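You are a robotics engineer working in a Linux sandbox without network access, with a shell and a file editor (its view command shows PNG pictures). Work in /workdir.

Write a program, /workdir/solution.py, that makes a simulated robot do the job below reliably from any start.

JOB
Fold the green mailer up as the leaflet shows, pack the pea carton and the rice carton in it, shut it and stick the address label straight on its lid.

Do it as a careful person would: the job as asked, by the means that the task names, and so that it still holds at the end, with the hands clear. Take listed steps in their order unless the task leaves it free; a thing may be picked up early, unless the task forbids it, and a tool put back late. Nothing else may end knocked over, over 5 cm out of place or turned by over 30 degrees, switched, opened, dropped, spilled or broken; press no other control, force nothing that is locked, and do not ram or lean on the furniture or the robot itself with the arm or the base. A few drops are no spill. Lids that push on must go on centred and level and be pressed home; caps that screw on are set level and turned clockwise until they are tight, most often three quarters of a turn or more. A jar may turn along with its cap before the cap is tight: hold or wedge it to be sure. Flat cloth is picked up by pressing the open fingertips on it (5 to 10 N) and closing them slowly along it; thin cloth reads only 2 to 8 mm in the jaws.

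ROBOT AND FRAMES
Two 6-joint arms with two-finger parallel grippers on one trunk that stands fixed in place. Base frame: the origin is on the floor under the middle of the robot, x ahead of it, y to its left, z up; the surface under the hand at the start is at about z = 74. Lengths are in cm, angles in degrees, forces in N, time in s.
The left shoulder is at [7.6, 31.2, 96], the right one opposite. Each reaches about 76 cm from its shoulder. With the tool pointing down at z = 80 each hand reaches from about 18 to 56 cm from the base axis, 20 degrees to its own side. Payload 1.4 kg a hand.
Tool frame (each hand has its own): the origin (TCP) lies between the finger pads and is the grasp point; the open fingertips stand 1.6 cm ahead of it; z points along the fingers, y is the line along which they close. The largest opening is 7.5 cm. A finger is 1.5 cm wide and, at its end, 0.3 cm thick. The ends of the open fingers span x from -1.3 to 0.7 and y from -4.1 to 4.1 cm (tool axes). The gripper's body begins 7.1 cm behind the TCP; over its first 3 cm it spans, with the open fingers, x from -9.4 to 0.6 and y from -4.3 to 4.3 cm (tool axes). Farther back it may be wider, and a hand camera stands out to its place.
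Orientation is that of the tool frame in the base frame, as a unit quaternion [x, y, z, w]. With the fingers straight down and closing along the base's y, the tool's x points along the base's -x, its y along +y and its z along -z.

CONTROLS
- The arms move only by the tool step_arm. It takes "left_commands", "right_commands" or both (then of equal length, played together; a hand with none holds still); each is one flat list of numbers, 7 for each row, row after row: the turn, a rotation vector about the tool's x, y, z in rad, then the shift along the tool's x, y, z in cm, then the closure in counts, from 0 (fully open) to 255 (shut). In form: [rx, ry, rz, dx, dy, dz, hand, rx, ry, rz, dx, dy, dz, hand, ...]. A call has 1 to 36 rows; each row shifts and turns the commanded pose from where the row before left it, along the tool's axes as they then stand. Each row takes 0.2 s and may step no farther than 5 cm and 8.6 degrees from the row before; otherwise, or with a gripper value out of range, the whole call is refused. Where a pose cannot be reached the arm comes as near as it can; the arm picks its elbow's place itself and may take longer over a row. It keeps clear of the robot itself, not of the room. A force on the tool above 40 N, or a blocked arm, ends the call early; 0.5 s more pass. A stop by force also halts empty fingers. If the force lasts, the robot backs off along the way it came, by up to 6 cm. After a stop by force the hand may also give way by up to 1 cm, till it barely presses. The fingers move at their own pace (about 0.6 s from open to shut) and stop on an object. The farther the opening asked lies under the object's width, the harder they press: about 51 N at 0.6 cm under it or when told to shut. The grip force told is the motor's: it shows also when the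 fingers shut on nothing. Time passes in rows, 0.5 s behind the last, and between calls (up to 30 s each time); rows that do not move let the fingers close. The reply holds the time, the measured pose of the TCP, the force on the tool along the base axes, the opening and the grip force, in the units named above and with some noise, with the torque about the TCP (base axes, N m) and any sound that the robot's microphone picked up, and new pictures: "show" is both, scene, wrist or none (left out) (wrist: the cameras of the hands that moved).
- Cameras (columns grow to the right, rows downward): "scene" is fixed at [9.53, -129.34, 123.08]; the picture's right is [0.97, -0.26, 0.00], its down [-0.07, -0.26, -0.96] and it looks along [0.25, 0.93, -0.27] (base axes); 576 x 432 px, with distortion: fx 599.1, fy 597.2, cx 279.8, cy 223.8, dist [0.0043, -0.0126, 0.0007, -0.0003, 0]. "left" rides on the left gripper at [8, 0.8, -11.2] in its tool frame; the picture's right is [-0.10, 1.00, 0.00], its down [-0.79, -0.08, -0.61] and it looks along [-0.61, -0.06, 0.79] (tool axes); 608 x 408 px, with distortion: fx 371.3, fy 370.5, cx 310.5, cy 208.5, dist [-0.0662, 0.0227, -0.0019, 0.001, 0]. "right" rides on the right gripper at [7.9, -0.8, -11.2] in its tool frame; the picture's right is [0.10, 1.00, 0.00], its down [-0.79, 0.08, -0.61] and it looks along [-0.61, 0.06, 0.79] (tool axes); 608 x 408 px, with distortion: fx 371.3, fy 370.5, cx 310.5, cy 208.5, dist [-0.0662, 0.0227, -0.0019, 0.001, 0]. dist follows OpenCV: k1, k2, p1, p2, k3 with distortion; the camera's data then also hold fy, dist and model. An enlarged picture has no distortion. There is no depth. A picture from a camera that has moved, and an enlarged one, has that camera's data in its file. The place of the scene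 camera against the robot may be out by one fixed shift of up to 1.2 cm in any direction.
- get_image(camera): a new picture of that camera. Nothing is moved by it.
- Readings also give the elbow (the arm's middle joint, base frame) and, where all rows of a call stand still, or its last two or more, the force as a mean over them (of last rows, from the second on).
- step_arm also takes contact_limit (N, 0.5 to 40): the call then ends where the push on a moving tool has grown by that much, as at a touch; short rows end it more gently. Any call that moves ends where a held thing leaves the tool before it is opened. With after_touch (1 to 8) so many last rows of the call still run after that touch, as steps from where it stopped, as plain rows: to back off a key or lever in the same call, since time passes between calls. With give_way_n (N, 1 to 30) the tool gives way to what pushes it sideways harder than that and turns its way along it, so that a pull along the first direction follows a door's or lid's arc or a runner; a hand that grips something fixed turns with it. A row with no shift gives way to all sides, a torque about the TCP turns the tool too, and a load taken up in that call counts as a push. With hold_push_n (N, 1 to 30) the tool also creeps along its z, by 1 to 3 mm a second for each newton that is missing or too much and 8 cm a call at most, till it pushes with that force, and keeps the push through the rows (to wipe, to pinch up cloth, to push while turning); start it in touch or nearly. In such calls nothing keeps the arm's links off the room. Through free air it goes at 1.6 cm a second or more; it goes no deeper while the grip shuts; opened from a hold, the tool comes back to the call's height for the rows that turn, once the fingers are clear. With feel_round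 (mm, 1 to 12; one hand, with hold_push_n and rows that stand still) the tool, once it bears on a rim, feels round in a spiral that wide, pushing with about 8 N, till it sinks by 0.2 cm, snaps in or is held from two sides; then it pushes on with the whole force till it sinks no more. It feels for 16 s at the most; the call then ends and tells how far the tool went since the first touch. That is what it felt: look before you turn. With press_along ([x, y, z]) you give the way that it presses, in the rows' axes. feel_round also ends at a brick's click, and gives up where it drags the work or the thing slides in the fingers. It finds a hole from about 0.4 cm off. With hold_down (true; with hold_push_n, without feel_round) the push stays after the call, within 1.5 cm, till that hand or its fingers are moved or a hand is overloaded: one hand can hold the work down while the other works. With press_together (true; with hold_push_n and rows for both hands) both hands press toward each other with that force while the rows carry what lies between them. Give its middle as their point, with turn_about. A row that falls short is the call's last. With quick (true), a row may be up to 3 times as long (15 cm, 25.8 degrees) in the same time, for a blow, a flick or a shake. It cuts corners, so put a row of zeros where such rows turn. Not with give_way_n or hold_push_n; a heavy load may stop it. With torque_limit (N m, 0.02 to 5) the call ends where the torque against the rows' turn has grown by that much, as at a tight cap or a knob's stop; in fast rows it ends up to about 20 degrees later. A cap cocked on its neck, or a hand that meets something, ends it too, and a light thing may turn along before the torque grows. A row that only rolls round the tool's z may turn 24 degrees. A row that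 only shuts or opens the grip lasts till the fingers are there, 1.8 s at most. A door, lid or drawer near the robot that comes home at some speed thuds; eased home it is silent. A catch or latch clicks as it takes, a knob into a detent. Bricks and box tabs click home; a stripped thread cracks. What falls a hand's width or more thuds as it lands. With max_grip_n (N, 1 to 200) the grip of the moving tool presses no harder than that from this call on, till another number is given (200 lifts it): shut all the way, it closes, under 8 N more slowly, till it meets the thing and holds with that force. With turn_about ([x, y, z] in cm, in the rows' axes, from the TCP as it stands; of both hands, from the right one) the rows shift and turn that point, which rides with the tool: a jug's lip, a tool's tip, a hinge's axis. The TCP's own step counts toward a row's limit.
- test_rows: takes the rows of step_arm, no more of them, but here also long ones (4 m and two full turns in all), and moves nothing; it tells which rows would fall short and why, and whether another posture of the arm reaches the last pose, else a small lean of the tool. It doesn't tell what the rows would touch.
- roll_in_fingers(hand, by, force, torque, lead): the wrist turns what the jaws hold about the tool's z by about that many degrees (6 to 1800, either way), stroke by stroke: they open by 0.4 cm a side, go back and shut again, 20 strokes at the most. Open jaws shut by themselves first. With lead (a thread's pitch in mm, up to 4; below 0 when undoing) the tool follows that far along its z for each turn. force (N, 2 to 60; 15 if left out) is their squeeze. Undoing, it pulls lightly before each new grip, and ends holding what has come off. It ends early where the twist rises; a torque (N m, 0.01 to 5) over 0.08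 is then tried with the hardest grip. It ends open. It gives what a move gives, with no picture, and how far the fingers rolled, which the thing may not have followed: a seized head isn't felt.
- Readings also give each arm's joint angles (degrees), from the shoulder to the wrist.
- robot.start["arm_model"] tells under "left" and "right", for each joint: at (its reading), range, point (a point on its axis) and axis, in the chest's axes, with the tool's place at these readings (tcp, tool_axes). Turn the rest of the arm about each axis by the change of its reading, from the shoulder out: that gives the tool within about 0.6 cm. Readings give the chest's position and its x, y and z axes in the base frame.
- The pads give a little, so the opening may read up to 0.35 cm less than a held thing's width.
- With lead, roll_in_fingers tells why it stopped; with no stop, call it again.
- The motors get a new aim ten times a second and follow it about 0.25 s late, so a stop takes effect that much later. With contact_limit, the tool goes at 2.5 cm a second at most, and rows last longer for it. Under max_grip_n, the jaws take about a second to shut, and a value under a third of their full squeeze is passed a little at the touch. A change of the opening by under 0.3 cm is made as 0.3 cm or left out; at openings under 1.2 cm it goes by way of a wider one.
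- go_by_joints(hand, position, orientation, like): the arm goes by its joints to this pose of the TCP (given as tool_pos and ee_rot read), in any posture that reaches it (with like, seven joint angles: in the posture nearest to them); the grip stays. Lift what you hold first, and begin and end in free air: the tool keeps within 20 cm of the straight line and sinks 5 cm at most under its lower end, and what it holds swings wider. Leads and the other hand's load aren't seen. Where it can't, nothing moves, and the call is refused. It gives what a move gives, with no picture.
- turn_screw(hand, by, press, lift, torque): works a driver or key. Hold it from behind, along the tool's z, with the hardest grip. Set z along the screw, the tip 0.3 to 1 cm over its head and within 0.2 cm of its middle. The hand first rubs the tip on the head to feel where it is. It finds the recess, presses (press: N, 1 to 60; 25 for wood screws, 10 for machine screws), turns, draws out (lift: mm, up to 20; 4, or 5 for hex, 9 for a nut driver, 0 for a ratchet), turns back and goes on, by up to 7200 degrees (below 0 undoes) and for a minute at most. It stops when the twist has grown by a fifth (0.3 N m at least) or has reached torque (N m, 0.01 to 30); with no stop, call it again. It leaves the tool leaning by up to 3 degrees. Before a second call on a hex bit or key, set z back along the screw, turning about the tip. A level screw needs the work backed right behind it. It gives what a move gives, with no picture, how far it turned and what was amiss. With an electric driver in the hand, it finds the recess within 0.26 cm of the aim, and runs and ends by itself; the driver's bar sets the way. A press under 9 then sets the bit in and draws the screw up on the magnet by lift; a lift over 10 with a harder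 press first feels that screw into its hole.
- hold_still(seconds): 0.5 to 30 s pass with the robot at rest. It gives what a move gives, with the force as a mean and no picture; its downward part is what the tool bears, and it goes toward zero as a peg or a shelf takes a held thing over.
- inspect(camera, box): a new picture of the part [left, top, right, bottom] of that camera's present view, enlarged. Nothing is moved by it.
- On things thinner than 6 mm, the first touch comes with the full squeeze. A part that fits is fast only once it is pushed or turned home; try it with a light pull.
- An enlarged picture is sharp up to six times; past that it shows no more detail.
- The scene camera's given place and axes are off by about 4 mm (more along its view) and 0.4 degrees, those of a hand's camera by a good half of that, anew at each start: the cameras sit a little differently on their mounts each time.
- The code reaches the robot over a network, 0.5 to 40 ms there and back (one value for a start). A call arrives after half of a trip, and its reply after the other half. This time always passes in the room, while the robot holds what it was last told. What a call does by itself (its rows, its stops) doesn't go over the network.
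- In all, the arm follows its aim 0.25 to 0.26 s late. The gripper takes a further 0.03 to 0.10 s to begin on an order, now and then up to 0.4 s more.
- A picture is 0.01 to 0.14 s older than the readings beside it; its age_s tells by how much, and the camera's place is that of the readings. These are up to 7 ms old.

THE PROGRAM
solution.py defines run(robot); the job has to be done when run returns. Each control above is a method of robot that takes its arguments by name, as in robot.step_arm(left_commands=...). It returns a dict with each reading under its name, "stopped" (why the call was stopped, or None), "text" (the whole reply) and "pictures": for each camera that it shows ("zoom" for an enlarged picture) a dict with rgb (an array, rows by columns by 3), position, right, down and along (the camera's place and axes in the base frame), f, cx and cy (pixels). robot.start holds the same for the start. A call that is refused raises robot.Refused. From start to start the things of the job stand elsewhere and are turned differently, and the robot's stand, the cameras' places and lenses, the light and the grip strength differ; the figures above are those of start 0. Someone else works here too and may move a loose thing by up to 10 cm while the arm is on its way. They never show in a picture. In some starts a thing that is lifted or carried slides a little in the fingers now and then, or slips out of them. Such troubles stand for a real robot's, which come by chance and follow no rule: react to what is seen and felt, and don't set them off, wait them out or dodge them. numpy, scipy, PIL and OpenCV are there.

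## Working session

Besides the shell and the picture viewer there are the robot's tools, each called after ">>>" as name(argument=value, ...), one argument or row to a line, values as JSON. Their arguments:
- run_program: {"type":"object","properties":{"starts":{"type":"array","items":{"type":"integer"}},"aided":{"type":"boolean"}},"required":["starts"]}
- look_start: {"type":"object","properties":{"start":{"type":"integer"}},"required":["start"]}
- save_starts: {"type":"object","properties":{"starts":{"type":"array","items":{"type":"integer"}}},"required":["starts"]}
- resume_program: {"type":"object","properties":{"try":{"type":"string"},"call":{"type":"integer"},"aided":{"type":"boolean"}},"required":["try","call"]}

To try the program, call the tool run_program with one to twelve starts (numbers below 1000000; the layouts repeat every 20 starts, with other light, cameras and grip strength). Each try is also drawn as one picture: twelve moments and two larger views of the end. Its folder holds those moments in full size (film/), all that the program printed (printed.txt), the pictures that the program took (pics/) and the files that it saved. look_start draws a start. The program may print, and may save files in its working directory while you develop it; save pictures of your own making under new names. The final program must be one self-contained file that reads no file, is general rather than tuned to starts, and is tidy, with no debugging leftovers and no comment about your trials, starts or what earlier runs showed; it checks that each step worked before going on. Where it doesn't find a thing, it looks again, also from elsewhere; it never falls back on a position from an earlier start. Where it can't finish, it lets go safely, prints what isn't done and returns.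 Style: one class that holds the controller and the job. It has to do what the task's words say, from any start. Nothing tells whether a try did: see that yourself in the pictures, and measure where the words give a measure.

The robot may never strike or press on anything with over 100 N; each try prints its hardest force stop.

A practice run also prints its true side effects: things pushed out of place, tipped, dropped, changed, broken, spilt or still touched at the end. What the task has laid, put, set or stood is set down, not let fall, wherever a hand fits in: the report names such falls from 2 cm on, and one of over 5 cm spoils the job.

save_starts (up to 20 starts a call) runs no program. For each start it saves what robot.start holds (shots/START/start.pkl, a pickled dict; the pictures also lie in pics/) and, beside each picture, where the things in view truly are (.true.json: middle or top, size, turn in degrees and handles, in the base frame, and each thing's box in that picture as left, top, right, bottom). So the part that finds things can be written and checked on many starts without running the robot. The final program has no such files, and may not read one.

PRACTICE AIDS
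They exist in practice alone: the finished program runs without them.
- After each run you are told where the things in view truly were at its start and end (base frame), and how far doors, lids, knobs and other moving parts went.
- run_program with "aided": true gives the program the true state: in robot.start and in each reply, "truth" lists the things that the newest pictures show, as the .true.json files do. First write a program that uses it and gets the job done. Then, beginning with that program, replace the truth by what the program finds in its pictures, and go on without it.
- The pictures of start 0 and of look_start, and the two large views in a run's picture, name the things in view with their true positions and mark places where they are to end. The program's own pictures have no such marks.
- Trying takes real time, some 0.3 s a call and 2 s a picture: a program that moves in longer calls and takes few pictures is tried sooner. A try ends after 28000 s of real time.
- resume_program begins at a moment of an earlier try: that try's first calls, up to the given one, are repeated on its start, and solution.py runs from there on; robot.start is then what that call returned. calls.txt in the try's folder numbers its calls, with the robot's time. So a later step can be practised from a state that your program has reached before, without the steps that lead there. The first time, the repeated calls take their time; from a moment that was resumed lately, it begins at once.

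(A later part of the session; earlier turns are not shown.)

```bash
cd /workdir; cat src/b_ctrl.py
```

```text
    # ------------------------------------------------------------------ kinematics

    def read_chain(self, hand):
        model, chest = self.robot.start['arm_model'][hand], vec(*self.robot.start['chest position'])
        axes = np.array(model['axis'], float)[JOINTS]
        return dict(at=np.radians(model['at'])[JOINTS], range=np.radians(model['range'])[JOINTS],
                    points=np.array(model['point'])[JOINTS] + chest, tcp=chest + model['tcp'],
                    axes=axes / np.linalg.norm(axes, axis=1)[:, None],
                    tool=Rotation.from_matrix(np.array(model['tool_axes']).T).as_matrix())

    def forward(self, hand, joints):
        """The tool's place and axes, and a point and the axis of each joint."""
        chain = self.chain[hand]
        turned, shift, points, axes = np.eye(3), np.zeros(3), [], []
        for point, axis, angle in zip(chain['points'], chain['axes'], np.degrees(joints - chain['at'])):
            points.append(turned @ point + shift)
            axes.append(turned @ axis)
            step = turn(axis, angle)
            shift = shift + turned @ (point - step @ point)
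            turned = turned @ step
        return turned @ chain['tcp'] + shift, turned @ chain['tool'], np.array(points), np.array(axes)

    def inverse(self, hand, place, tool, joints, lead=0.0):
        """Joints that come nearest to a pose, and how far short they fall in cm and in degrees."""
        limits = self.chain[hand]['range'] + (self.zeros(hand) - lead)[:, None]
        low = limits[:, 0] + np.radians([3, 3, 26, 2.5, 3, 3])
        high = limits[:, 1] - np.radians([3, 3, 3, 2.5, 3, 3])
        joints, place = np.clip(joints, low, high), place - self.shift(hand)
        for _ in range(30):
            at, axes, points, joint_axes = self.forward(hand, joints)
            error = np.r_[place - at, 6 * rotvec(tool @ axes.T)]
            jacobian = np.vstack([np.cross(joint_axes, at - points).T, 6 * joint_axes.T])
            damping = (0.2 + 12 * min(np.linalg.norm(error), 1)) * np.eye(6)
            for _ in range(2):
                step = np.linalg.solve(jacobian.T @ jacobian + damping, jacobian.T @ error)
                blocked = ((joints <= low) & (step < 0)) | ((joints >= high) & (step > 0))
                if not blocked.any():
                    break
                jacobian[:, blocked] = 0
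            size = np.abs(step).max()
            joints = np.clip(joints + step * 0.3 / max(size, 0.3), low, high)
            if size < 2e-3:
                break
        return joints, np.linalg.norm(error[:3]), np.degrees(np.linalg.norm(error[3:]) / 6)

    def shortfall(self, hand, waypoint):
        """How badly the arm misses a waypoint, and the joints that it would take."""
        goal = self.in_base(hand, waypoint)
        way = goal['place'] - self.chain[hand]['points'][0]
        joints = np.r_[np.arctan2(way[1], way[0]) * self.chain[hand]['axes'][0][2], HOME[1:]]
        for _ in range(4):
            joints, cm, degrees = self.inverse(hand, goal['place'], goal['axes'], joints)
        return cm + degrees / 3, joints

    def zeros(self, hand):
        return np.radians(self.calibration[SLOT[hand]:SLOT[hand] + 6])

    def shift(self, hand):
        """What has to be added to the tool's place that the true joints give."""
        drift = self.forward(hand, HOME + self.zeros(hand))[0] - self.forward(hand, HOME)[0]
        return self.calibration[SLOT[hand] + 12:SLOT[hand] + 15] - drift

    def slopes(self, hand, joints):
        """How the tool shifts, in cm, and turns for a degree at each joint."""
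        tcp, _, points, axes = self.forward(hand, joints + self.zeros(hand))
        return np.vstack([np.radians(np.cross(axes, tcp - points)).T, axes.T])

    def read_joints(self, hand):
        return np.radians(self.reading[hand + '_joint angles'])[JOINTS]

    def read_pose(self, hand):
        return vec(*self.reading[hand + '_tool_pos']), Rotation.from_quat(self.reading[hand + '_ee_rot']).as_matrix()

    def pose(self, hand):
        """Where the tool truly is: its reading, corrected by the calibration."""
        place, axes = self.read_pose(hand)
        read = self.forward(hand, self.read_joints(hand))
        true = self.forward(hand, self.read_joints(hand) + self.zeros(hand))
        return place + true[0] - read[0] + self.shift(hand), true[1] @ read[1].T @ axes

    # ------------------------------------------------------------------ motion

    def set_frame(self, thing, z=0.0):
        self.origin, self.axes = vec(thing['x'], thing['y'], TABLE + z), rz(thing['yaw'])

    def use(self, hand):
        self.work, self.other = hand, HANDS[hand == 'left']

    def in_base(self, hand, waypoint):
        if 'place' in waypoint:
            return waypoint
        side = MIRROR if hand == 'left' else np.eye(3)
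        axes, offset = self.axes @ side @ waypoint['axes'] @ side, side @ waypoint['offset']
        return dict(waypoint, axes=axes, offset=offset, force=self.axes @ side @ waypoint['force'],
                    place=self.origin + self.axes @ side @ waypoint['point'] - axes @ offset)

    def local(self, hand, point):
        """A point of the base frame in the terms of this hand's waypoints."""
        return (MIRROR if hand == 'left' else np.eye(3)) @ self.axes.T @ (point - self.origin)

    def tip(self, hand=None):
        """Where the point of the hand is that its last waypoint was given for."""
        hand = hand or self.work
        place, axes = self.pose(hand)
        return self.local(hand, place + axes @ self.aim[hand]['offset'])

    def width(self, hand=None):
        return self.reading[(hand or self.work) + '_width']

    def restart(self, hand, sent=None):
        """Plan on from where the hand stands."""
        place, axes = self.pose(hand)
        before = self.aim.get(hand, dict(width=self.width(hand), offset=vec(0, 0, 1.6)))
        self.aim[hand] = dict(before, place=place, axes=axes, force=np.zeros(3), rows=1)
        self.sent[hand] = sent or self.read_pose(hand)
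        self.joints[hand] = self.last[hand] = self.read_joints(hand) + self.zeros(hand)
        self.lead[hand], self.friction[hand] = np.zeros(6), np.zeros(6)
        self.unsure.add(hand)

    def command(self, hand, goal):
        """The pose to ask for so that the soft arm comes to the goal and pushes with its force."""
        joints = self.inverse(hand, goal['place'], goal['axes'], self.joints[hand], self.lead[hand])[0]
        place, axes, points, joint_axes = self.forward(hand, joints)
        levers = np.cross(joint_axes, place + axes @ goal['offset'] - points)
        spring = levers @ goal['force'] / 100 / STIFFNESS
        spring /= max(1, np.linalg.norm(spring @ levers) / 8.5, np.linalg.norm(spring @ joint_axes) / 0.26)
        self.friction[hand] = np.clip(self.friction[hand] + (joints + spring - self.last[hand]) / 0.007, -1, 1)
        self.joints[hand], self.last[hand] = joints, joints + spring
        self.lead[hand] = spring + self.friction[hand] * FRICTION + SAG
        return self.forward(hand, joints + self.lead[hand] - self.zeros(hand))[:2]

    def plan(self, ways):
        """Rows for each hand, and the waypoint that each row leads to."""
        rows, leads_to = {hand: [] for hand in ways}, []
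        for index in range(max(len(way) for way in ways.values())):
            count, legs = 1, {}
            for hand, way in ways.items():
                start, end = self.aim[hand], way[min(index, len(way) - 1)]
                twist = np.degrees(rotvec(start['axes'].T @ end['axes']))
                legs[hand], self.aim[hand] = (start, end, twist), end
                shift = end['place'] - start['place']
                lands = (end['place'] + end['axes'] @ end['offset'])[2] < TABLE + 1.3
                count = int(np.ceil(max(count, end['rows'] if index < len(way) else 1, np.linalg.norm(twist) / 7,
                                        np.linalg.norm(shift) / 3, -shift[2] * lands / 0.7,
                                        np.linalg.norm(end['force'] - start['force']) / 5)))
            for part in np.arange(1, count + 1) / count:
                steps, before = {}, dict(self.last)
                for hand, (start, end, twist) in legs.items():
                    goal = {key: start[key] + part * (end[key] - start[key])
                            for key in ('place', 'width', 'offset', 'force')}
                    place, axes = self.command(hand, dict(goal, axes=start['axes'] @ spin(part * twist)))
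                    steps[hand] = (place - self.sent[hand][0], rotvec(self.sent[hand][1].T @ axes),
                                   round(255 * (1 - np.clip(goal['width'], 0, 7.5) / 7.5)))
                split = 1 + int(max(max(np.linalg.norm(shift) / 4.8, np.linalg.norm(twist) / 0.145,
                                        np.max(abs(self.last[hand] - before[hand]) / PACE[int(legs[hand][1]['rows'] > 1)]))
                                    for hand, (shift, twist, _) in steps.items()))
                leads_to += [index] * split
                for hand, (shift, twist, closure) in steps.items():
                    for _ in range(split):
                        place, axes = self.sent[hand]
                        rows[hand].append([*twist / split, *axes.T @ shift / split, closure])
                        self.sent[hand] = place + shift / split, axes @ spin(np.degrees(twist / split))
        return rows, leads_to

    def move(self, work=(), other=(), grip=None, resumed=0, **named):
        """Take the hands through their waypoints together.

        After a jolt a hand that holds the work presses again, a little less, and the move goes on more
        slowly. Raises RuntimeError where that doesn't help.
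        """
        named = {**named, **{hand: way for hand, way in ((self.work, work), (self.other, other)) if way}}
        ways = {hand: [self.in_base(hand, point) for point in way] for hand, way in named.items()}
        rows, leads_to = self.plan(ways)
        for first in range(0, len(leads_to), 36):
            order = {hand + '_commands': np.ravel(rows[hand][first:first + 36]).tolist() for hand in ways}
            self.reading = self.robot.step_arm(show='none', **order, **({'max_grip_n': grip} if grip else {}))
            self.heard += self.reading['text']
            stopped = self.reading['stopped']
            short = re.search(r'out of reach.*?row (\d+)', self.reading['text'])
            if not stopped and not short:
                continue
            holding = {hand: self.aim[hand] for hand in HANDS if hand not in ways}
            row = short if not stopped else re.search(r'row (\d+)', stopped)
            row = min(first + (int(row.group(1)) - 1 if row else 0), len(leads_to) - 1)
            for hand in ways:
                self.restart(hand)
                self.aim[hand]['width'] = 7.5 * (1 - rows[hand][row][6] / 255)
            for hand in holding if stopped else ():
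                self.restart(hand)
            if resumed > 2 or stopped and ('blocked' in stopped or 'left the tool' in stopped and self.carrying):
                raise RuntimeError(stopped or 'a pose is out of reach')
            for hand, aim in holding.items():
                if stopped and aim['force'].any():
                    self.move(resumed=resumed + 1, **{hand: [dict(aim, rows=5, force=0.85 * aim['force'])]})
            index = leads_to[row] + (not stopped)
            if index <= leads_to[-1]:
                rest = {hand: way[min(index, len(way) - 1):] for hand, way in ways.items()}
                self.move(grip=grip, resumed=resumed + 1,
                          **{hand: [dict(way[0], rows=way[0]['rows'] + 2)] + way[1:] for hand, way in rest.items()})
            return

    def is_free(self, hand, way):
        """Whether the robot finds that the arm can pass the waypoints without meeting itself."""
        rows, (place, axes) = [], self.sent[hand]
        for goal in (self.in_base(hand, point) for point in way):
            rows += [*rotvec(axes.T @ goal['axes']), *axes.T @ (goal['place'] - place), 0]
            place, axes = goal['place'], goal['axes']
        return 'would meet' not in self.robot.test_rows(**{hand + '_commands': [float(x) for x in rows]})['text']

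    def both(self, way):
        self.move(left=way, right=way)

    def wait(self, seconds):
        self.reading = self.robot.hold_still(seconds=seconds)

    def resync(self):
        """In free air, give each hand whose commanded pose is in doubt an absolute one."""
        for hand in sorted(self.unsure):
            place, axes = self.read_pose(hand)
            place = place + vec(0, 0, 0.5)
            try:
                self.reading = self.robot.go_by_joints(
                    hand=hand, position=place.tolist(), like=list(self.reading[hand + '_joint angles']),
                    orientation=Rotation.from_matrix(axes).as_quat().tolist())
            except self.robot.Refused:
                continue
            self.restart(hand, (place, axes))
            self.unsure.discard(hand)

    def rise(self, hand, height=14.0, back=0.0, width=None):
        """Waypoints that take the push off a hand, draw it back along its fingers and lift it."""
        place, axes = self.pose(hand)
        here = dict(self.aim[hand], place=place, axes=axes, force=np.zeros(3), rows=3)
        here['width'] = here['width'] if width is None else width
        place = place - back * axes[:, 2] + vec(0, 0, 1.5)
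        high = vec(place[0], place[1], max(place[2], TABLE + height))
        return [here, dict(here, place=place, rows=2), dict(here, place=high, rows=1)]

    def park(self):
        """Take both hands up beside the mailer, from where their cameras see it."""
        x, y, yaw = (self.mailer[key] for key in ('x', 'y', 'yaw'))
        self.set_frame(dict(x=np.clip(x, 36, 44), y=np.clip(y, -12, 12), yaw=np.clip(yaw, -8, 8)))
        self.both([PARK])
        self.resync()
        self.set_frame(self.mailer)

    def retreat(self):
        """Let go of whatever is pinched and get clear of the work."""
        for _ in range(2):
            try:
                self.move(grip=200, **{hand: self.rise(hand, 19, 4, min(7.5, self.width(hand) + 1.5))
                                       for hand in HANDS})
                self.carrying = None
                return self.park()
            except (RuntimeError, self.robot.Refused):
                for hand in HANDS:
                    self.restart(hand)

    def press(self, hand, point, axes, force, above=9.0):
        """Come down on a point with shut fingers and keep pushing on it."""
        point = vec(*point)
        self.move(**{hand: [via(point + (0, 0, above), axes), via(point + (0, 0, 2), axes)]})
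        self.move(**{hand: [via(point, axes, rows=3), via(point, axes, rows=5, force=(0, 0, -force))]})
```

```bash
cd /workdir; cat src/e_pack.py src/z_run.py
```

```text
    # ------------------------------------------------------------------ packing

    def carton_grip(self, carton):
        """Set the frame under a carton, facing the way that the left hand takes it best; give the hand's axes."""
        choices = []
        for yaw in (carton['yaw'], carton['yaw'] + 180):
            self.set_frame(dict(carton, yaw=yaw), carton['z'] - CARTON[2] / 2)
            for roll in (0, 4, -4, 8, -8, 12, -12, 16, -16):
                axes = rx(roll) @ lean(30)
                misses = [self.shortfall('left', via(point, axes, tip=0)) for point in ((-1, 0, 2), (-2, 0, 10))]
                outward = max(0, carton['y'] - 12 * sind(yaw) - 52)
                choices.append((30 * misses[0][0] + 8 * misses[1][0] + abs(roll) + 2 * abs(misses[0][1][5]) + outward,
                                yaw, roll))
        _, yaw, roll = min(choices)
        self.set_frame(dict(carton, yaw=yaw), carton['z'] - CARTON[2] / 2)
        return rx(roll) @ lean(30)

    def pick_carton(self, kind):
        """Take a carton across its width and lift it; give its state as it lay, or None."""
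        carton = self.find(kind)
        axes = self.carton_grip(carton)
        self.move([via((-3, 0, 15), axes, 7.5, tip=0), via((-1.5, 0, 7), axes, 7.5, rows=4, tip=0)])
        seen = self.see_thing([self.view('left')], kind, carton)
        if not seen or np.hypot(seen['x'] - carton['x'], seen['y'] - carton['y']) > 2.5:
            self.move([via((-3, 0, 15), axes, 7.5, tip=0)])
            return None
        heading = np.degrees(np.arctan2(self.axes[1, 0], self.axes[0, 0]))
        self.set_frame(dict(seen, yaw=heading + (seen['yaw'] - heading + 90) % 180 - 90), seen['z'] - CARTON[2] / 2)
        self.move([via((-1, 0, 5.5), axes, 7.5, tip=0), via((-1, 0, 2), axes, 7.5, rows=4, tip=0)])
        self.move([via((-1, 0, 2), axes, rows=6, tip=0)], grip=25)
        if abs(self.width() - CARTON[1]) > 0.6:
            self.move([via((-1, 0, 2), axes, 7.5, rows=4, tip=0), via((-3, 0, 15), axes, 7.5, tip=0)], grip=200)
            return None
        self.carrying = kind
        self.move([via((-1, 0, 5), axes, rows=3, tip=0), via((-2, 0, 10.5), axes, tip=0)])
        return seen

    def carton_in_hand(self, kind):
        """How far along the fingers' plane the carried carton lies from where it was taken: shift and pitch."""
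        middle = self.origin + self.axes @ MIRROR @ (self.tip() + (1, 0, -0.6))
        guess = dict(x=middle[0], y=middle[1], z=middle[2] - TABLE, yaw=self.mailer['yaw'])
        state, doubt, agreeing = self.fit([self.view(camera) for camera in SLOT], kind, guess,
                                          dict(x=1, y=0.4, z=0.8, yaw=3, pitch=10, roll=5))
        if agreeing < 25 or doubt['pitch'] > 3 or doubt['x'] > 0.4:
            return np.zeros(3), 0.0
        shift = self.axes.T @ (vec(state['x'], state['y'], TABLE + state['z']) - middle)
        return np.clip(shift, -2, 2) * (1, 0, 1), np.clip(state['pitch'], -15, 15)

    def is_packed(self, kind):
        """Whether the carton's top shows inside the mailer."""
        patch = np.array([[(u, v, 3.1) for u in np.arange(-3, 3.1)] for v in np.arange(-8, 8.1, 0.5)])
        for hand in HANDS:
            view = self.view(hand)
            coloured = self.sample(self.colours(view, kind)[1], self.project(view, patch @ self.axes.T + self.origin))
            if (coloured > 0).sum() > 30:
                return True
        return False

    def pack(self, kind, v, attempt):
        self.use('left')
        self.loose = {}
        if attempt and self.is_packed(kind):
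            return True
        self.move([via((-3, -26, 19), lean(10, 0, 30), 7.5)], [ASIDE])
        if self.pick_carton(kind):
            self.set_frame(self.mailer)
            self.move([via((-2.5, -16, 11.5), lean(30), force=(0, 0, 1), tip=0),
                       via((-1.2, v, 10.5), lean(30), rows=3, force=(0, 0, 1), tip=0)])
            if abs(self.width() - CARTON[1]) < 0.6:
                shift, pitch = self.carton_in_hand(kind)
                axes, offset = lean(30 + pitch), ry(-pitch) @ (vec(-1, 0, 0.6) - shift)

                def over(u, z, width=0.0, rows=3, force=0.0):
                    return via(vec(u, v, z) + offset, axes, width, rows=rows, force=(0, 0, force), tip=0)

                self.move([over(0, 7.7, force=1), over(0, 2.6, rows=5, force=1), over(0.4, 1.7, force=-2),
                           over(0.4, 1.7, rows=2, force=-2)])
                self.carrying = None
                self.move([over(0.4, 1.8, 6.5, 4), over(-0.5, 8.5, 6.5)], grip=200)
        self.carrying = None
        self.move(self.rise(self.work, 17, width=7.5), grip=200)
        self.look()
        return self.is_packed(kind)

    # ------------------------------------------------------------------ shutting

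    @staticmethod
    def on_lid(opening, along, ahead, v):
        """A point so far along the lid and so far before its inside, with the lid open by an angle."""
        return vec(6.15 - along * cosd(opening) - ahead * sind(opening), v,
                   5.5 + along * sind(opening) - ahead * cosd(opening))

    def crease_wings(self, attempt):
        """Pinch both wings of the upright lid and turn them forward."""
        def wing(angle, width=0.0, back=0.0, rows=2, down=0.0):
            axes = rz(-angle) @ lean(0, 48, 90)
            point = self.on_lid(90, 7, 2 * sind(angle), -9.3 - 2 * cosd(angle)) - back * axes[:, 2]
            return via(point, axes, width, rows=rows, force=(0, 0, -down))

        wings = [hand + ' wing' for hand in HANDS]
        self.loose = dict.fromkeys(wings, (0, 80))
        start = max(0.0, min(self.mailer.get(name, 0) for name in wings))
        self.both([wing(start, 5, 9), wing(start, 5, 4), wing(start, 5, rows=3), wing(start, rows=4), wing(start)])
        self.both([wing(angle, down=2) for angle in np.linspace(start, 70, 5)[1:]])
        for first, second in (HANDS, HANDS[::-1]):
            self.move(**{first: [wing(85, down=2), wing(102, down=2), wing(102, down=2, rows=10), wing(85), wing(68)],
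                         second: [wing(68, down=2)]})
        self.both([wing(60), wing(60, 4, rows=3), wing(60, 4, 6)])
        self.look(**dict.fromkeys(wings, 54))
        return all(self.mailer[name] > 30 for name in wings)

    def hold_carton(self, work):
        """The other hand holds the packed box down by a carton while the working hand starts on its way."""
        holding = lean(18, 24, 80)
        self.move(work, [via((-5, -15, 16), holding), via((-3, -6.2, 13), holding)])
        self.press(self.other, (-2, -3.4, 3.1), holding, 14, 5)

    def see_wings(self):
        """Measure the wings from straight ahead of the lid, where they show against the table."""
        ahead = via((-4, -2, 23), lean(25), 7.5)
        self.move([via((-5, -12, 23), lean(20, 0, 20), 7.5), ahead, dict(ahead, rows=3)], [ASIDE])
        self.see_mailer([self.view(self.work)], {'lid': (-20, 40), **{hand + ' wing': (40, 110) for hand in HANDS}}, 3, 6)
        self.move([via((-5, -15, 21), lean(15, 5, 50), 7.5)])

    def fold_wing(self, hand, attempt):
        """Squeeze a wing nearly flat against the lid, so that it springs back to square."""
        self.use(hand)
        self.loose = {hand + ' wing': (40, 110)}

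        def wing(angle, gap, force=0.0, radius=(2.6, 2.0, 3.0)[attempt % 3], out=0.0, rows=3):
            ahead = radius * sind(angle) - 0.15 * cosd(angle)
            point = self.on_lid(90, 7.2, ahead, -9.3 - radius * cosd(angle) - 0.15 * sind(angle) - out)
            return via(point, lean(0, 60, 90), ahead + 0.15 + gap, 1, rows, (0, force * sind(angle), 0))

        self.hold_carton([via((0, -24, 17), lean(5, 45, 90), 4)])
        self.move([wing(48, 1.3, out=8, rows=2), wing(48, 1.6, out=1.7, rows=2), wing(55, 1.6, rows=2),
                   wing(75, 1.5, 3.5), wing(95, 1.3, 6.5), wing(115, 0.8, 7), wing(135, 0.3, 7, 2.9),
                   wing(150, 0, 6, 3.2), wing(160, 0, 6, 3.2)], grip=20)
        squeezed = 0.7 < self.width() < 2.4
        self.wait(2)
        self.move([wing(140, 0.3, 3, 3.2), wing(115, 0.7, 2, 3.2), wing(95, 1.9, 0, 3.2),
                   wing(90, 1.9, 0, 3.2, 2.5, 2), wing(90, 1.9, 0, 3.2, 6, 2)], grip=200)
        self.move(other=self.rise(self.other))
        self.look(**{hand + ' wing': 90 if squeezed else 55})
        self.see_wings()
        return self.mailer[hand + ' wing'] > 83

    def crease_flap(self, attempt):
        """Pinch the tuck flap from the side and fold it forward, leaning the lid back meanwhile."""
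        self.use('right' if self.mailer['y'] < -4 else 'left')
        self.loose = {'flap': (0, 80), 'lid': (-20, 20), 'left wing': (60, 100), 'right wing': (60, 100)}

        def flap(angle, opening=90.0, width=0.0, out=0.0, rows=2, inward=0.0, back=0.0):
            point = self.on_lid(opening, 12 + 2.8 * cosd(angle), 2.8 * sind(angle), -6.2 - out)
            force = inward * vec(cosd(opening), 0, -sind(opening)) + back * vec(sind(opening), 0, cosd(opening))
            return via(point, ry(opening - angle - 90) @ lean(0, 50, 90), width, rows=rows, force=force)

        start = max(0.0, self.mailer.get('flap', 0))
        self.hold_carton([via((2, -22, 21), lean(0, 45, 90), 5)])
        self.move([flap(start, width=5, out=10), flap(start, width=5, out=4), flap(start, width=5, rows=3),
                   flap(start, rows=4), flap(start)])
        pinched = self.width() > 0.1
        if pinched:
            self.move([flap(start + part * (108 - start), 90 + 30 * part, inward=2, back=5 * min(1, 0.3 + 2 * part))
                       for part in np.linspace(0.15, 1, 6)])
            self.wait(3)
            self.move([flap(88, 108, back=1.5), flap(68, 94), flap(54, 86)])
            start = 54
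        self.move([flap(start, 88, 3, rows=4), flap(start, 88, 3, 6)])
        self.move(other=self.rise(self.other))
        self.look(flap=start)
        return pinched

    def lift_lid(self):
        """Hook a lid that has sprung half open under its flap and lean it far back."""
        start = max(90 - self.mailer['lid'], 25)

        def under(opening, ahead=3.5):
            return via(self.on_lid(opening, 12, ahead, -3), lean(np.interp(opening, (40, 110), (68, 50)), 40, 90), rows=2)

        low = self.on_lid(start, 12, 4, -3)
        self.move([via((-10, -14, 19), lean(35, 40, 90)), via(low + (-8, -2, 2), lean(55, 55, 90)), under(start, 4)]
                  + [under(opening) for opening in np.linspace(start, 125, 7)[1:]], [ASIDE])
        self.wait(5)
        self.move([under(opening) for opening in (105, 85, 65, 50)]
                  + [via(self.on_lid(50, 12, 4, -3) + (-7, -5, 1), lean(55, 55, 90)), via((-10, -18, 19), lean(25, 30, 90))])
        self.look(lid=25)

    def shut_lid(self, attempt):
        """Astride the lid's ridge, bend the flap under and carry the lid down; the other hand presses it home."""
        def push(opening, inward, down):
            return inward * vec(cosd(opening), 0, -sind(opening)) - down * vec(sind(opening), 0, cosd(opening))

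        def ridge(opening, angle, width, inward=0.0, above=0.0):
            point = self.on_lid(opening, 12 + 3.3 * cosd(angle) + 0.15 * sind(angle) + above,
                                3.3 * sind(angle) - 0.15 * cosd(angle), -2)
            return via(point, lean(0, 36, 90), width, 1, 3, push(opening, inward, -0.05 * inward))

        def carried(angle, inward):
            return via(self.on_lid(angle, radius, 0, -2), lean(min(52 - angle, 36), 36, 90), width, rows=3,
                       force=push(angle, inward, np.interp(angle, (20, 50), (2, 1.2))))

        wings = {hand + ' wing': (50, 100) for hand in HANDS}
        self.loose = {'lid': (0, 90), 'flap': (40, 100), **wings}
        if self.mailer['lid'] > 85:
            return True
        if self.mailer['lid'] > 36:
            self.lift_lid()
        if attempt:
            self.see_wings()
        for hand in HANDS:
            if self.mailer['lid'] < 20 and self.mailer[hand + ' wing'] < 83:
                self.fold_wing(hand, attempt)
        self.use('right' if self.mailer['y'] < -4 else 'left')
        self.loose = {'lid': (0, 90), 'flap': (40, 100)}
        start = np.clip(90 - self.mailer['lid'], 50, 90)
        self.move([via((0, -14, 25), lean(5, 40, 90), 4), ridge(start, 55, 4, above=3.5), ridge(start, 55, 4),
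                   ridge(start, 75, 4, 3)]
                  + [ridge(start + part * (min(start, 56) - start), *step) for part, step in (
                      (0.1, (90, 4, 5)), (0.35, (96, 4, 5.5)), (0.7, (102, 3.9, 5.5)), (1, (108, 3.7, 5)))], [ASIDE])
        # The deeper the ridge sits in the jaws, the wider they stay for the flap to be bent by 120 degrees.
        place, axes = self.pose(self.work)
        u, _, z = self.local(self.work, place + 1.6 * axes[:, 2]) - self.on_lid(0, 0, 0, 0)
        radius, angle = np.hypot(u, z) - 0.1, np.degrees(np.arctan2(z, -u))
        width = np.clip(0.3 + 1.33 * (12 - radius), 2.2, 3.5)
        self.move([carried(angle, 4)] + [carried(step, 1.2) for step in np.linspace(angle, 6.5, 6)[1:]])
        pressing = lean(5, 36, 90)
        self.move(other=[via((-2, -13, 14), pressing), via((-2.5, -6.3, 10), pressing),
                         via((-2.5, -6.3, 7.5), pressing, rows=4, force=(0, 0, -2))])
        self.move(self.rise(self.work, 12, 3.5, width + 0.8) + [ASIDE])
        self.move(other=[via((-2.5, -6.3, LID_TOP), pressing, rows=rows, force=(0, 0, -15)) for rows in (6, 4)])
        self.move(other=self.rise(self.other))
        self.look(lid=90, flap=90)
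        if self.mailer['lid'] < 85:
            self.see_mailer([self.view(camera) for camera in SLOT], {**self.loose, **wings})
        return self.mailer['lid'] > 85

    # ------------------------------------------------------------------ label

    def label_grip(self, v):
        """The lean with which the hand gets at the label's loose end without meeting its own arm."""
        choices = []
        for forward in (45, 35, 25):
            for inward, yaw in ((27, -90), (18, -90), (9, -90), (0, -90), (40, 90), (55, 90), (70, 90)):
                axes, lower = lean(forward, inward, yaw), np.sign(yaw)
                way = [via((-5.5, v, 8), axes, 4, lower), via((-5.5, v, -2), axes, 4, lower),
                       via((-1, v, 1), turn(TWIST_AXIS, -17) @ axes), via((-2, v, 8), axes)]
                miss = max(weight * self.shortfall('right', point)[0] for weight, point in zip((0.3, 1, 1, 0.3), way))
                choices.append((10 * miss + 0.15 * (45 - forward) + 0.05 * abs(inward - 27), (forward, inward, yaw), way))
        choices.sort(key=lambda choice: choice[0])
        return next((grip for _, grip, way in choices if self.is_free('right', way)), choices[0][1])

    def peel_label(self, v):
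        """Pinch the label's loose end at v and twist it off the feeder.

        Gives the hand's inward lean and yaw and where the label's origin lies in the tool, or None.
        """
        label = self.find('label')
        self.set_frame(label, label['z'])
        forward, inward, yaw = self.label_grip(v)
        axes, back, lower = lean(forward, inward, yaw), vec(-sind(forward), 0, cosd(forward)), np.sign(yaw)
        low = -1.4 * cosd(forward) / sind(forward)
        width = min((1.4 - low) / sind(forward), 7.5)
        self.move([via((-5.5, v, 8), axes, width, lower), via((-5.5, v, 2), axes, width, lower, 4)])
        seen = self.see_thing([self.view('right')], 'label', label)
        if not seen or np.hypot(seen['x'] - label['x'], seen['y'] - label['y']) > 2:
            self.move([via((-5.5, v, 10), axes, width, lower)])
            return None
        self.set_frame(seen, seen['z'])
        self.move([via((-5, v, low), axes, width, lower, 2), via((-1.95, v, low), axes, width, lower, 3),
                   via((-1.75, v, 1), axes, width - 1, lower, 4), via(1.4 * back + (0, v, 0), axes, 0.6, rows=5),
                   via(1.2 * back + (0, v, 0), axes, 0.6, rows=2, force=-back)])
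        point = self.tip()
        self.move([via(point, axes, 0.6, rows=2), via(point, axes, rows=7)])
        point, (tcp, tool) = self.tip(), self.pose('right')
        for twist in (-11, -17, -24, 19):
            self.move([via(point + (0, 0, 0.3), turn(TWIST_AXIS, twist) @ axes, rows=5) for _ in range(2)]
                      + [via(point + (0, 0, 1.8), axes, rows=rows) for rows in (5, 2)])
            if self.tip()[2] - point[2] > 1.2:
                self.move([via(point + (-1, 0, 8), axes)])
                return inward, yaw, tool.T @ (self.origin - tcp)
            self.move([via(point, axes, rows=3)])
        self.move([via(point, axes, 2, rows=4), via(point + 5 * back, axes, 2, rows=3), via((-5.5, v, 10), axes, 2)])
        return None

    def label_in_hand(self, origin):
        """The state of the carried label, or None if it isn't there."""
        views, (tcp, tool) = [self.view(camera) for camera in SLOT], self.pose('right')
        x, y, z = tcp + tool @ origin - (0, 0, TABLE)
        state = max((dict(x=x, y=y, z=z, yaw=self.mailer['yaw'] + yaw, pitch=pitch, bend=-max(pitch - 30, 0))
                     for pitch in range(-30, 61, 10) for yaw in (-12, -6, 0, 6, 12)),
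                    key=lambda tried: self.cover(views, 'label', tried) @ (1, -1))
        state = self.fit(views, 'label', state, dict(x=0.8, y=0.8, z=0.6, yaw=8, pitch=12, roll=6, bend=10))[0]
        return state if self.cover(views[:1], 'label', state)[0] > 20 else None

    def stick_label(self, attempt):
        """Lay the label on the lid, far edge first, and press it on with the other hand."""
        self.use('right')
        self.loose = {'lid': (60, 90)}
        self.move([via((-3, -26, 19), lean(10, 0, 20), 7.5)], [ASIDE])
        v = (-2.2, -3.3)[attempt % 2]
        held = self.peel_label(v)
        self.set_frame(self.mailer)
        if not held:
            return False
        inward, yaw, origin = held
        hinge = vec(-1.4, -2, LID_TOP)
        forward = min(range(58, 35, -5), key=lambda angle: -0.05 * angle + sum(
            self.shortfall('right', via(hinge + (-1, v, z), lean(angle, inward, yaw)))[0] for z in (0.5, 8)))
        axes, back = lean(forward, inward, yaw), vec(-sind(forward), 0, cosd(forward))
        self.move([via(hinge + (-1, -12, 11), lean(45, inward, yaw)), via(hinge + (-1, v, 8), axes, rows=6)],
                  [via((1, -12, 25), lean(0, 27, 85), 7.5)])
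        label = self.label_in_hand(origin)
        if label is None:
            self.move([via(hinge + (-1, -14, 12), lean(30, inward, yaw))], [ASIDE])
            return False
        straighten = rx(-np.clip(label['roll'], -8, 8)) @ rz(self.mailer['yaw'] - label['yaw'])
        grip = straighten @ (self.tip() - self.local('right', vec(label['x'], label['y'], TABLE + label['z'])))
        axes = straighten @ axes

        def laid(angle, above=0.0, force=0.0):
            point = hinge + grip + vec(6.15 * (1 - cosd(angle)), 0, 6.15 * sind(angle) + above)
            return via(point, axes, rows=3, force=(0, 0, -force))

        def dab(u, v, axes):
            return [via((u, v, LID_TOP + up), axes, rows=rows, force=(0, 0, -force)) for up, rows, force in (
                (2, 1, 0), (0, 2, 0), (0, 3, 8), (0, 2, 8), (0, 2, 0), (2, 1, 0))]

        pitch, pressing = max(label['pitch'], 0), lean(0, 42, 90)
        self.move([laid(pitch, 1.5)] + [laid(angle, 0.1) for angle in np.linspace(pitch, 0, 4)] + [laid(0, force=1)],
                  [via((3, -8, 15), pressing)])
        self.move(other=dab(3.2, 2, pressing) + dab(0.6, -1.4, pressing))
        self.press(self.other, (0.8, 2, LID_TOP), pressing, 10, 2)
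        point = self.tip()
        self.move([via(point, axes, 1, rows=4), via(point + 4.5 * back, axes, 1, rows=5),
                   via((-10, -12, 15), lean(40, inward, yaw), 1), via((-6, -24, 18), lean(15, 16, 0), 7.5), ASIDE])
        self.move(other=self.rise(self.other, 8))
        for spots in (((3.2, -1.4), (3.2, 5.4), (0.2, 5.4)), ((-3, 5.4), (-3, 2), (-3, -1.4))):
            self.move(other=[point for spot in spots for point in dab(*spot, lean(8, 25, 90))])
        self.move(other=self.rise(self.other))
        self.look()
        x, y, _ = self.origin + self.axes @ hinge
        stuck = self.see_thing([self.view(hand) for hand in HANDS], 'label',
                               dict(x=x, y=y, z=LID_TOP, yaw=self.mailer['yaw']))
        if not stuck or abs(stuck['yaw'] - self.mailer['yaw']) > 10:
            print('The label may not lie straight on the lid.')
        return True

    # ------------------------------------------------------------------ the job

    def steps(self):
        """What isn't done if the step fails, the step with its arguments, and how often it is tried."""
        return [('the blank does not lie ready', self.place_blank, (), 5),
                ('the front wall is not raised', self.raise_front, (), 3),
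                ('the front wall does not stand', self.fold_front, (), 3),
                ('the back wall does not stand', self.fold_back, (), 3),
                ('the right ears are not folded in', self.fold_ears, ('right',), 3),
                ('the left ears are not folded in', self.fold_ears, ('left',), 3),
                ('the left side is not locked', self.fold_side, ('left',), 4),
                ('the right side is not locked', self.fold_side, ('right',), 4),
                ('the pea carton is not packed', self.pack, ('pea', 3.9), 5),
                ('the rice carton is not packed', self.pack, ('rice', -3.9), 5),
                ('the lid wings are not creased', self.crease_wings, (), 3),
                ('the right lid wing is not folded', self.fold_wing, ('right',), 3),
                ('the left lid wing is not folded', self.fold_wing, ('left',), 3),
                ('the tuck flap is not folded', self.crease_flap, (), 3),
                ('the lid is not shut', self.shut_lid, (), 3),
                ('the label is not stuck on', self.stick_label, (), 4)]

    def succeeds(self, step, arguments, attempt):
        """Try a step once; after a stop, get clear and see where the mailer is."""
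        try:
            return step(*arguments, attempt)
        except (RuntimeError, self.robot.Refused):
            self.retreat()
            self.look()
            return False

    def run(self):
        undone = 'the things of the job are not found'
        try:
            self.survey()
            for undone, step, arguments, tries in self.steps():
                if not any(self.succeeds(step, arguments, attempt) for attempt in range(tries)):
                    raise RuntimeError('the step failed each time')
        except (RuntimeError, ValueError, self.robot.Refused) as reason:
            self.retreat()
            print(f'Not finished: {undone} ({reason}); the steps after that are not done.')


def run(robot):
    MailerJob(robot).run()
```

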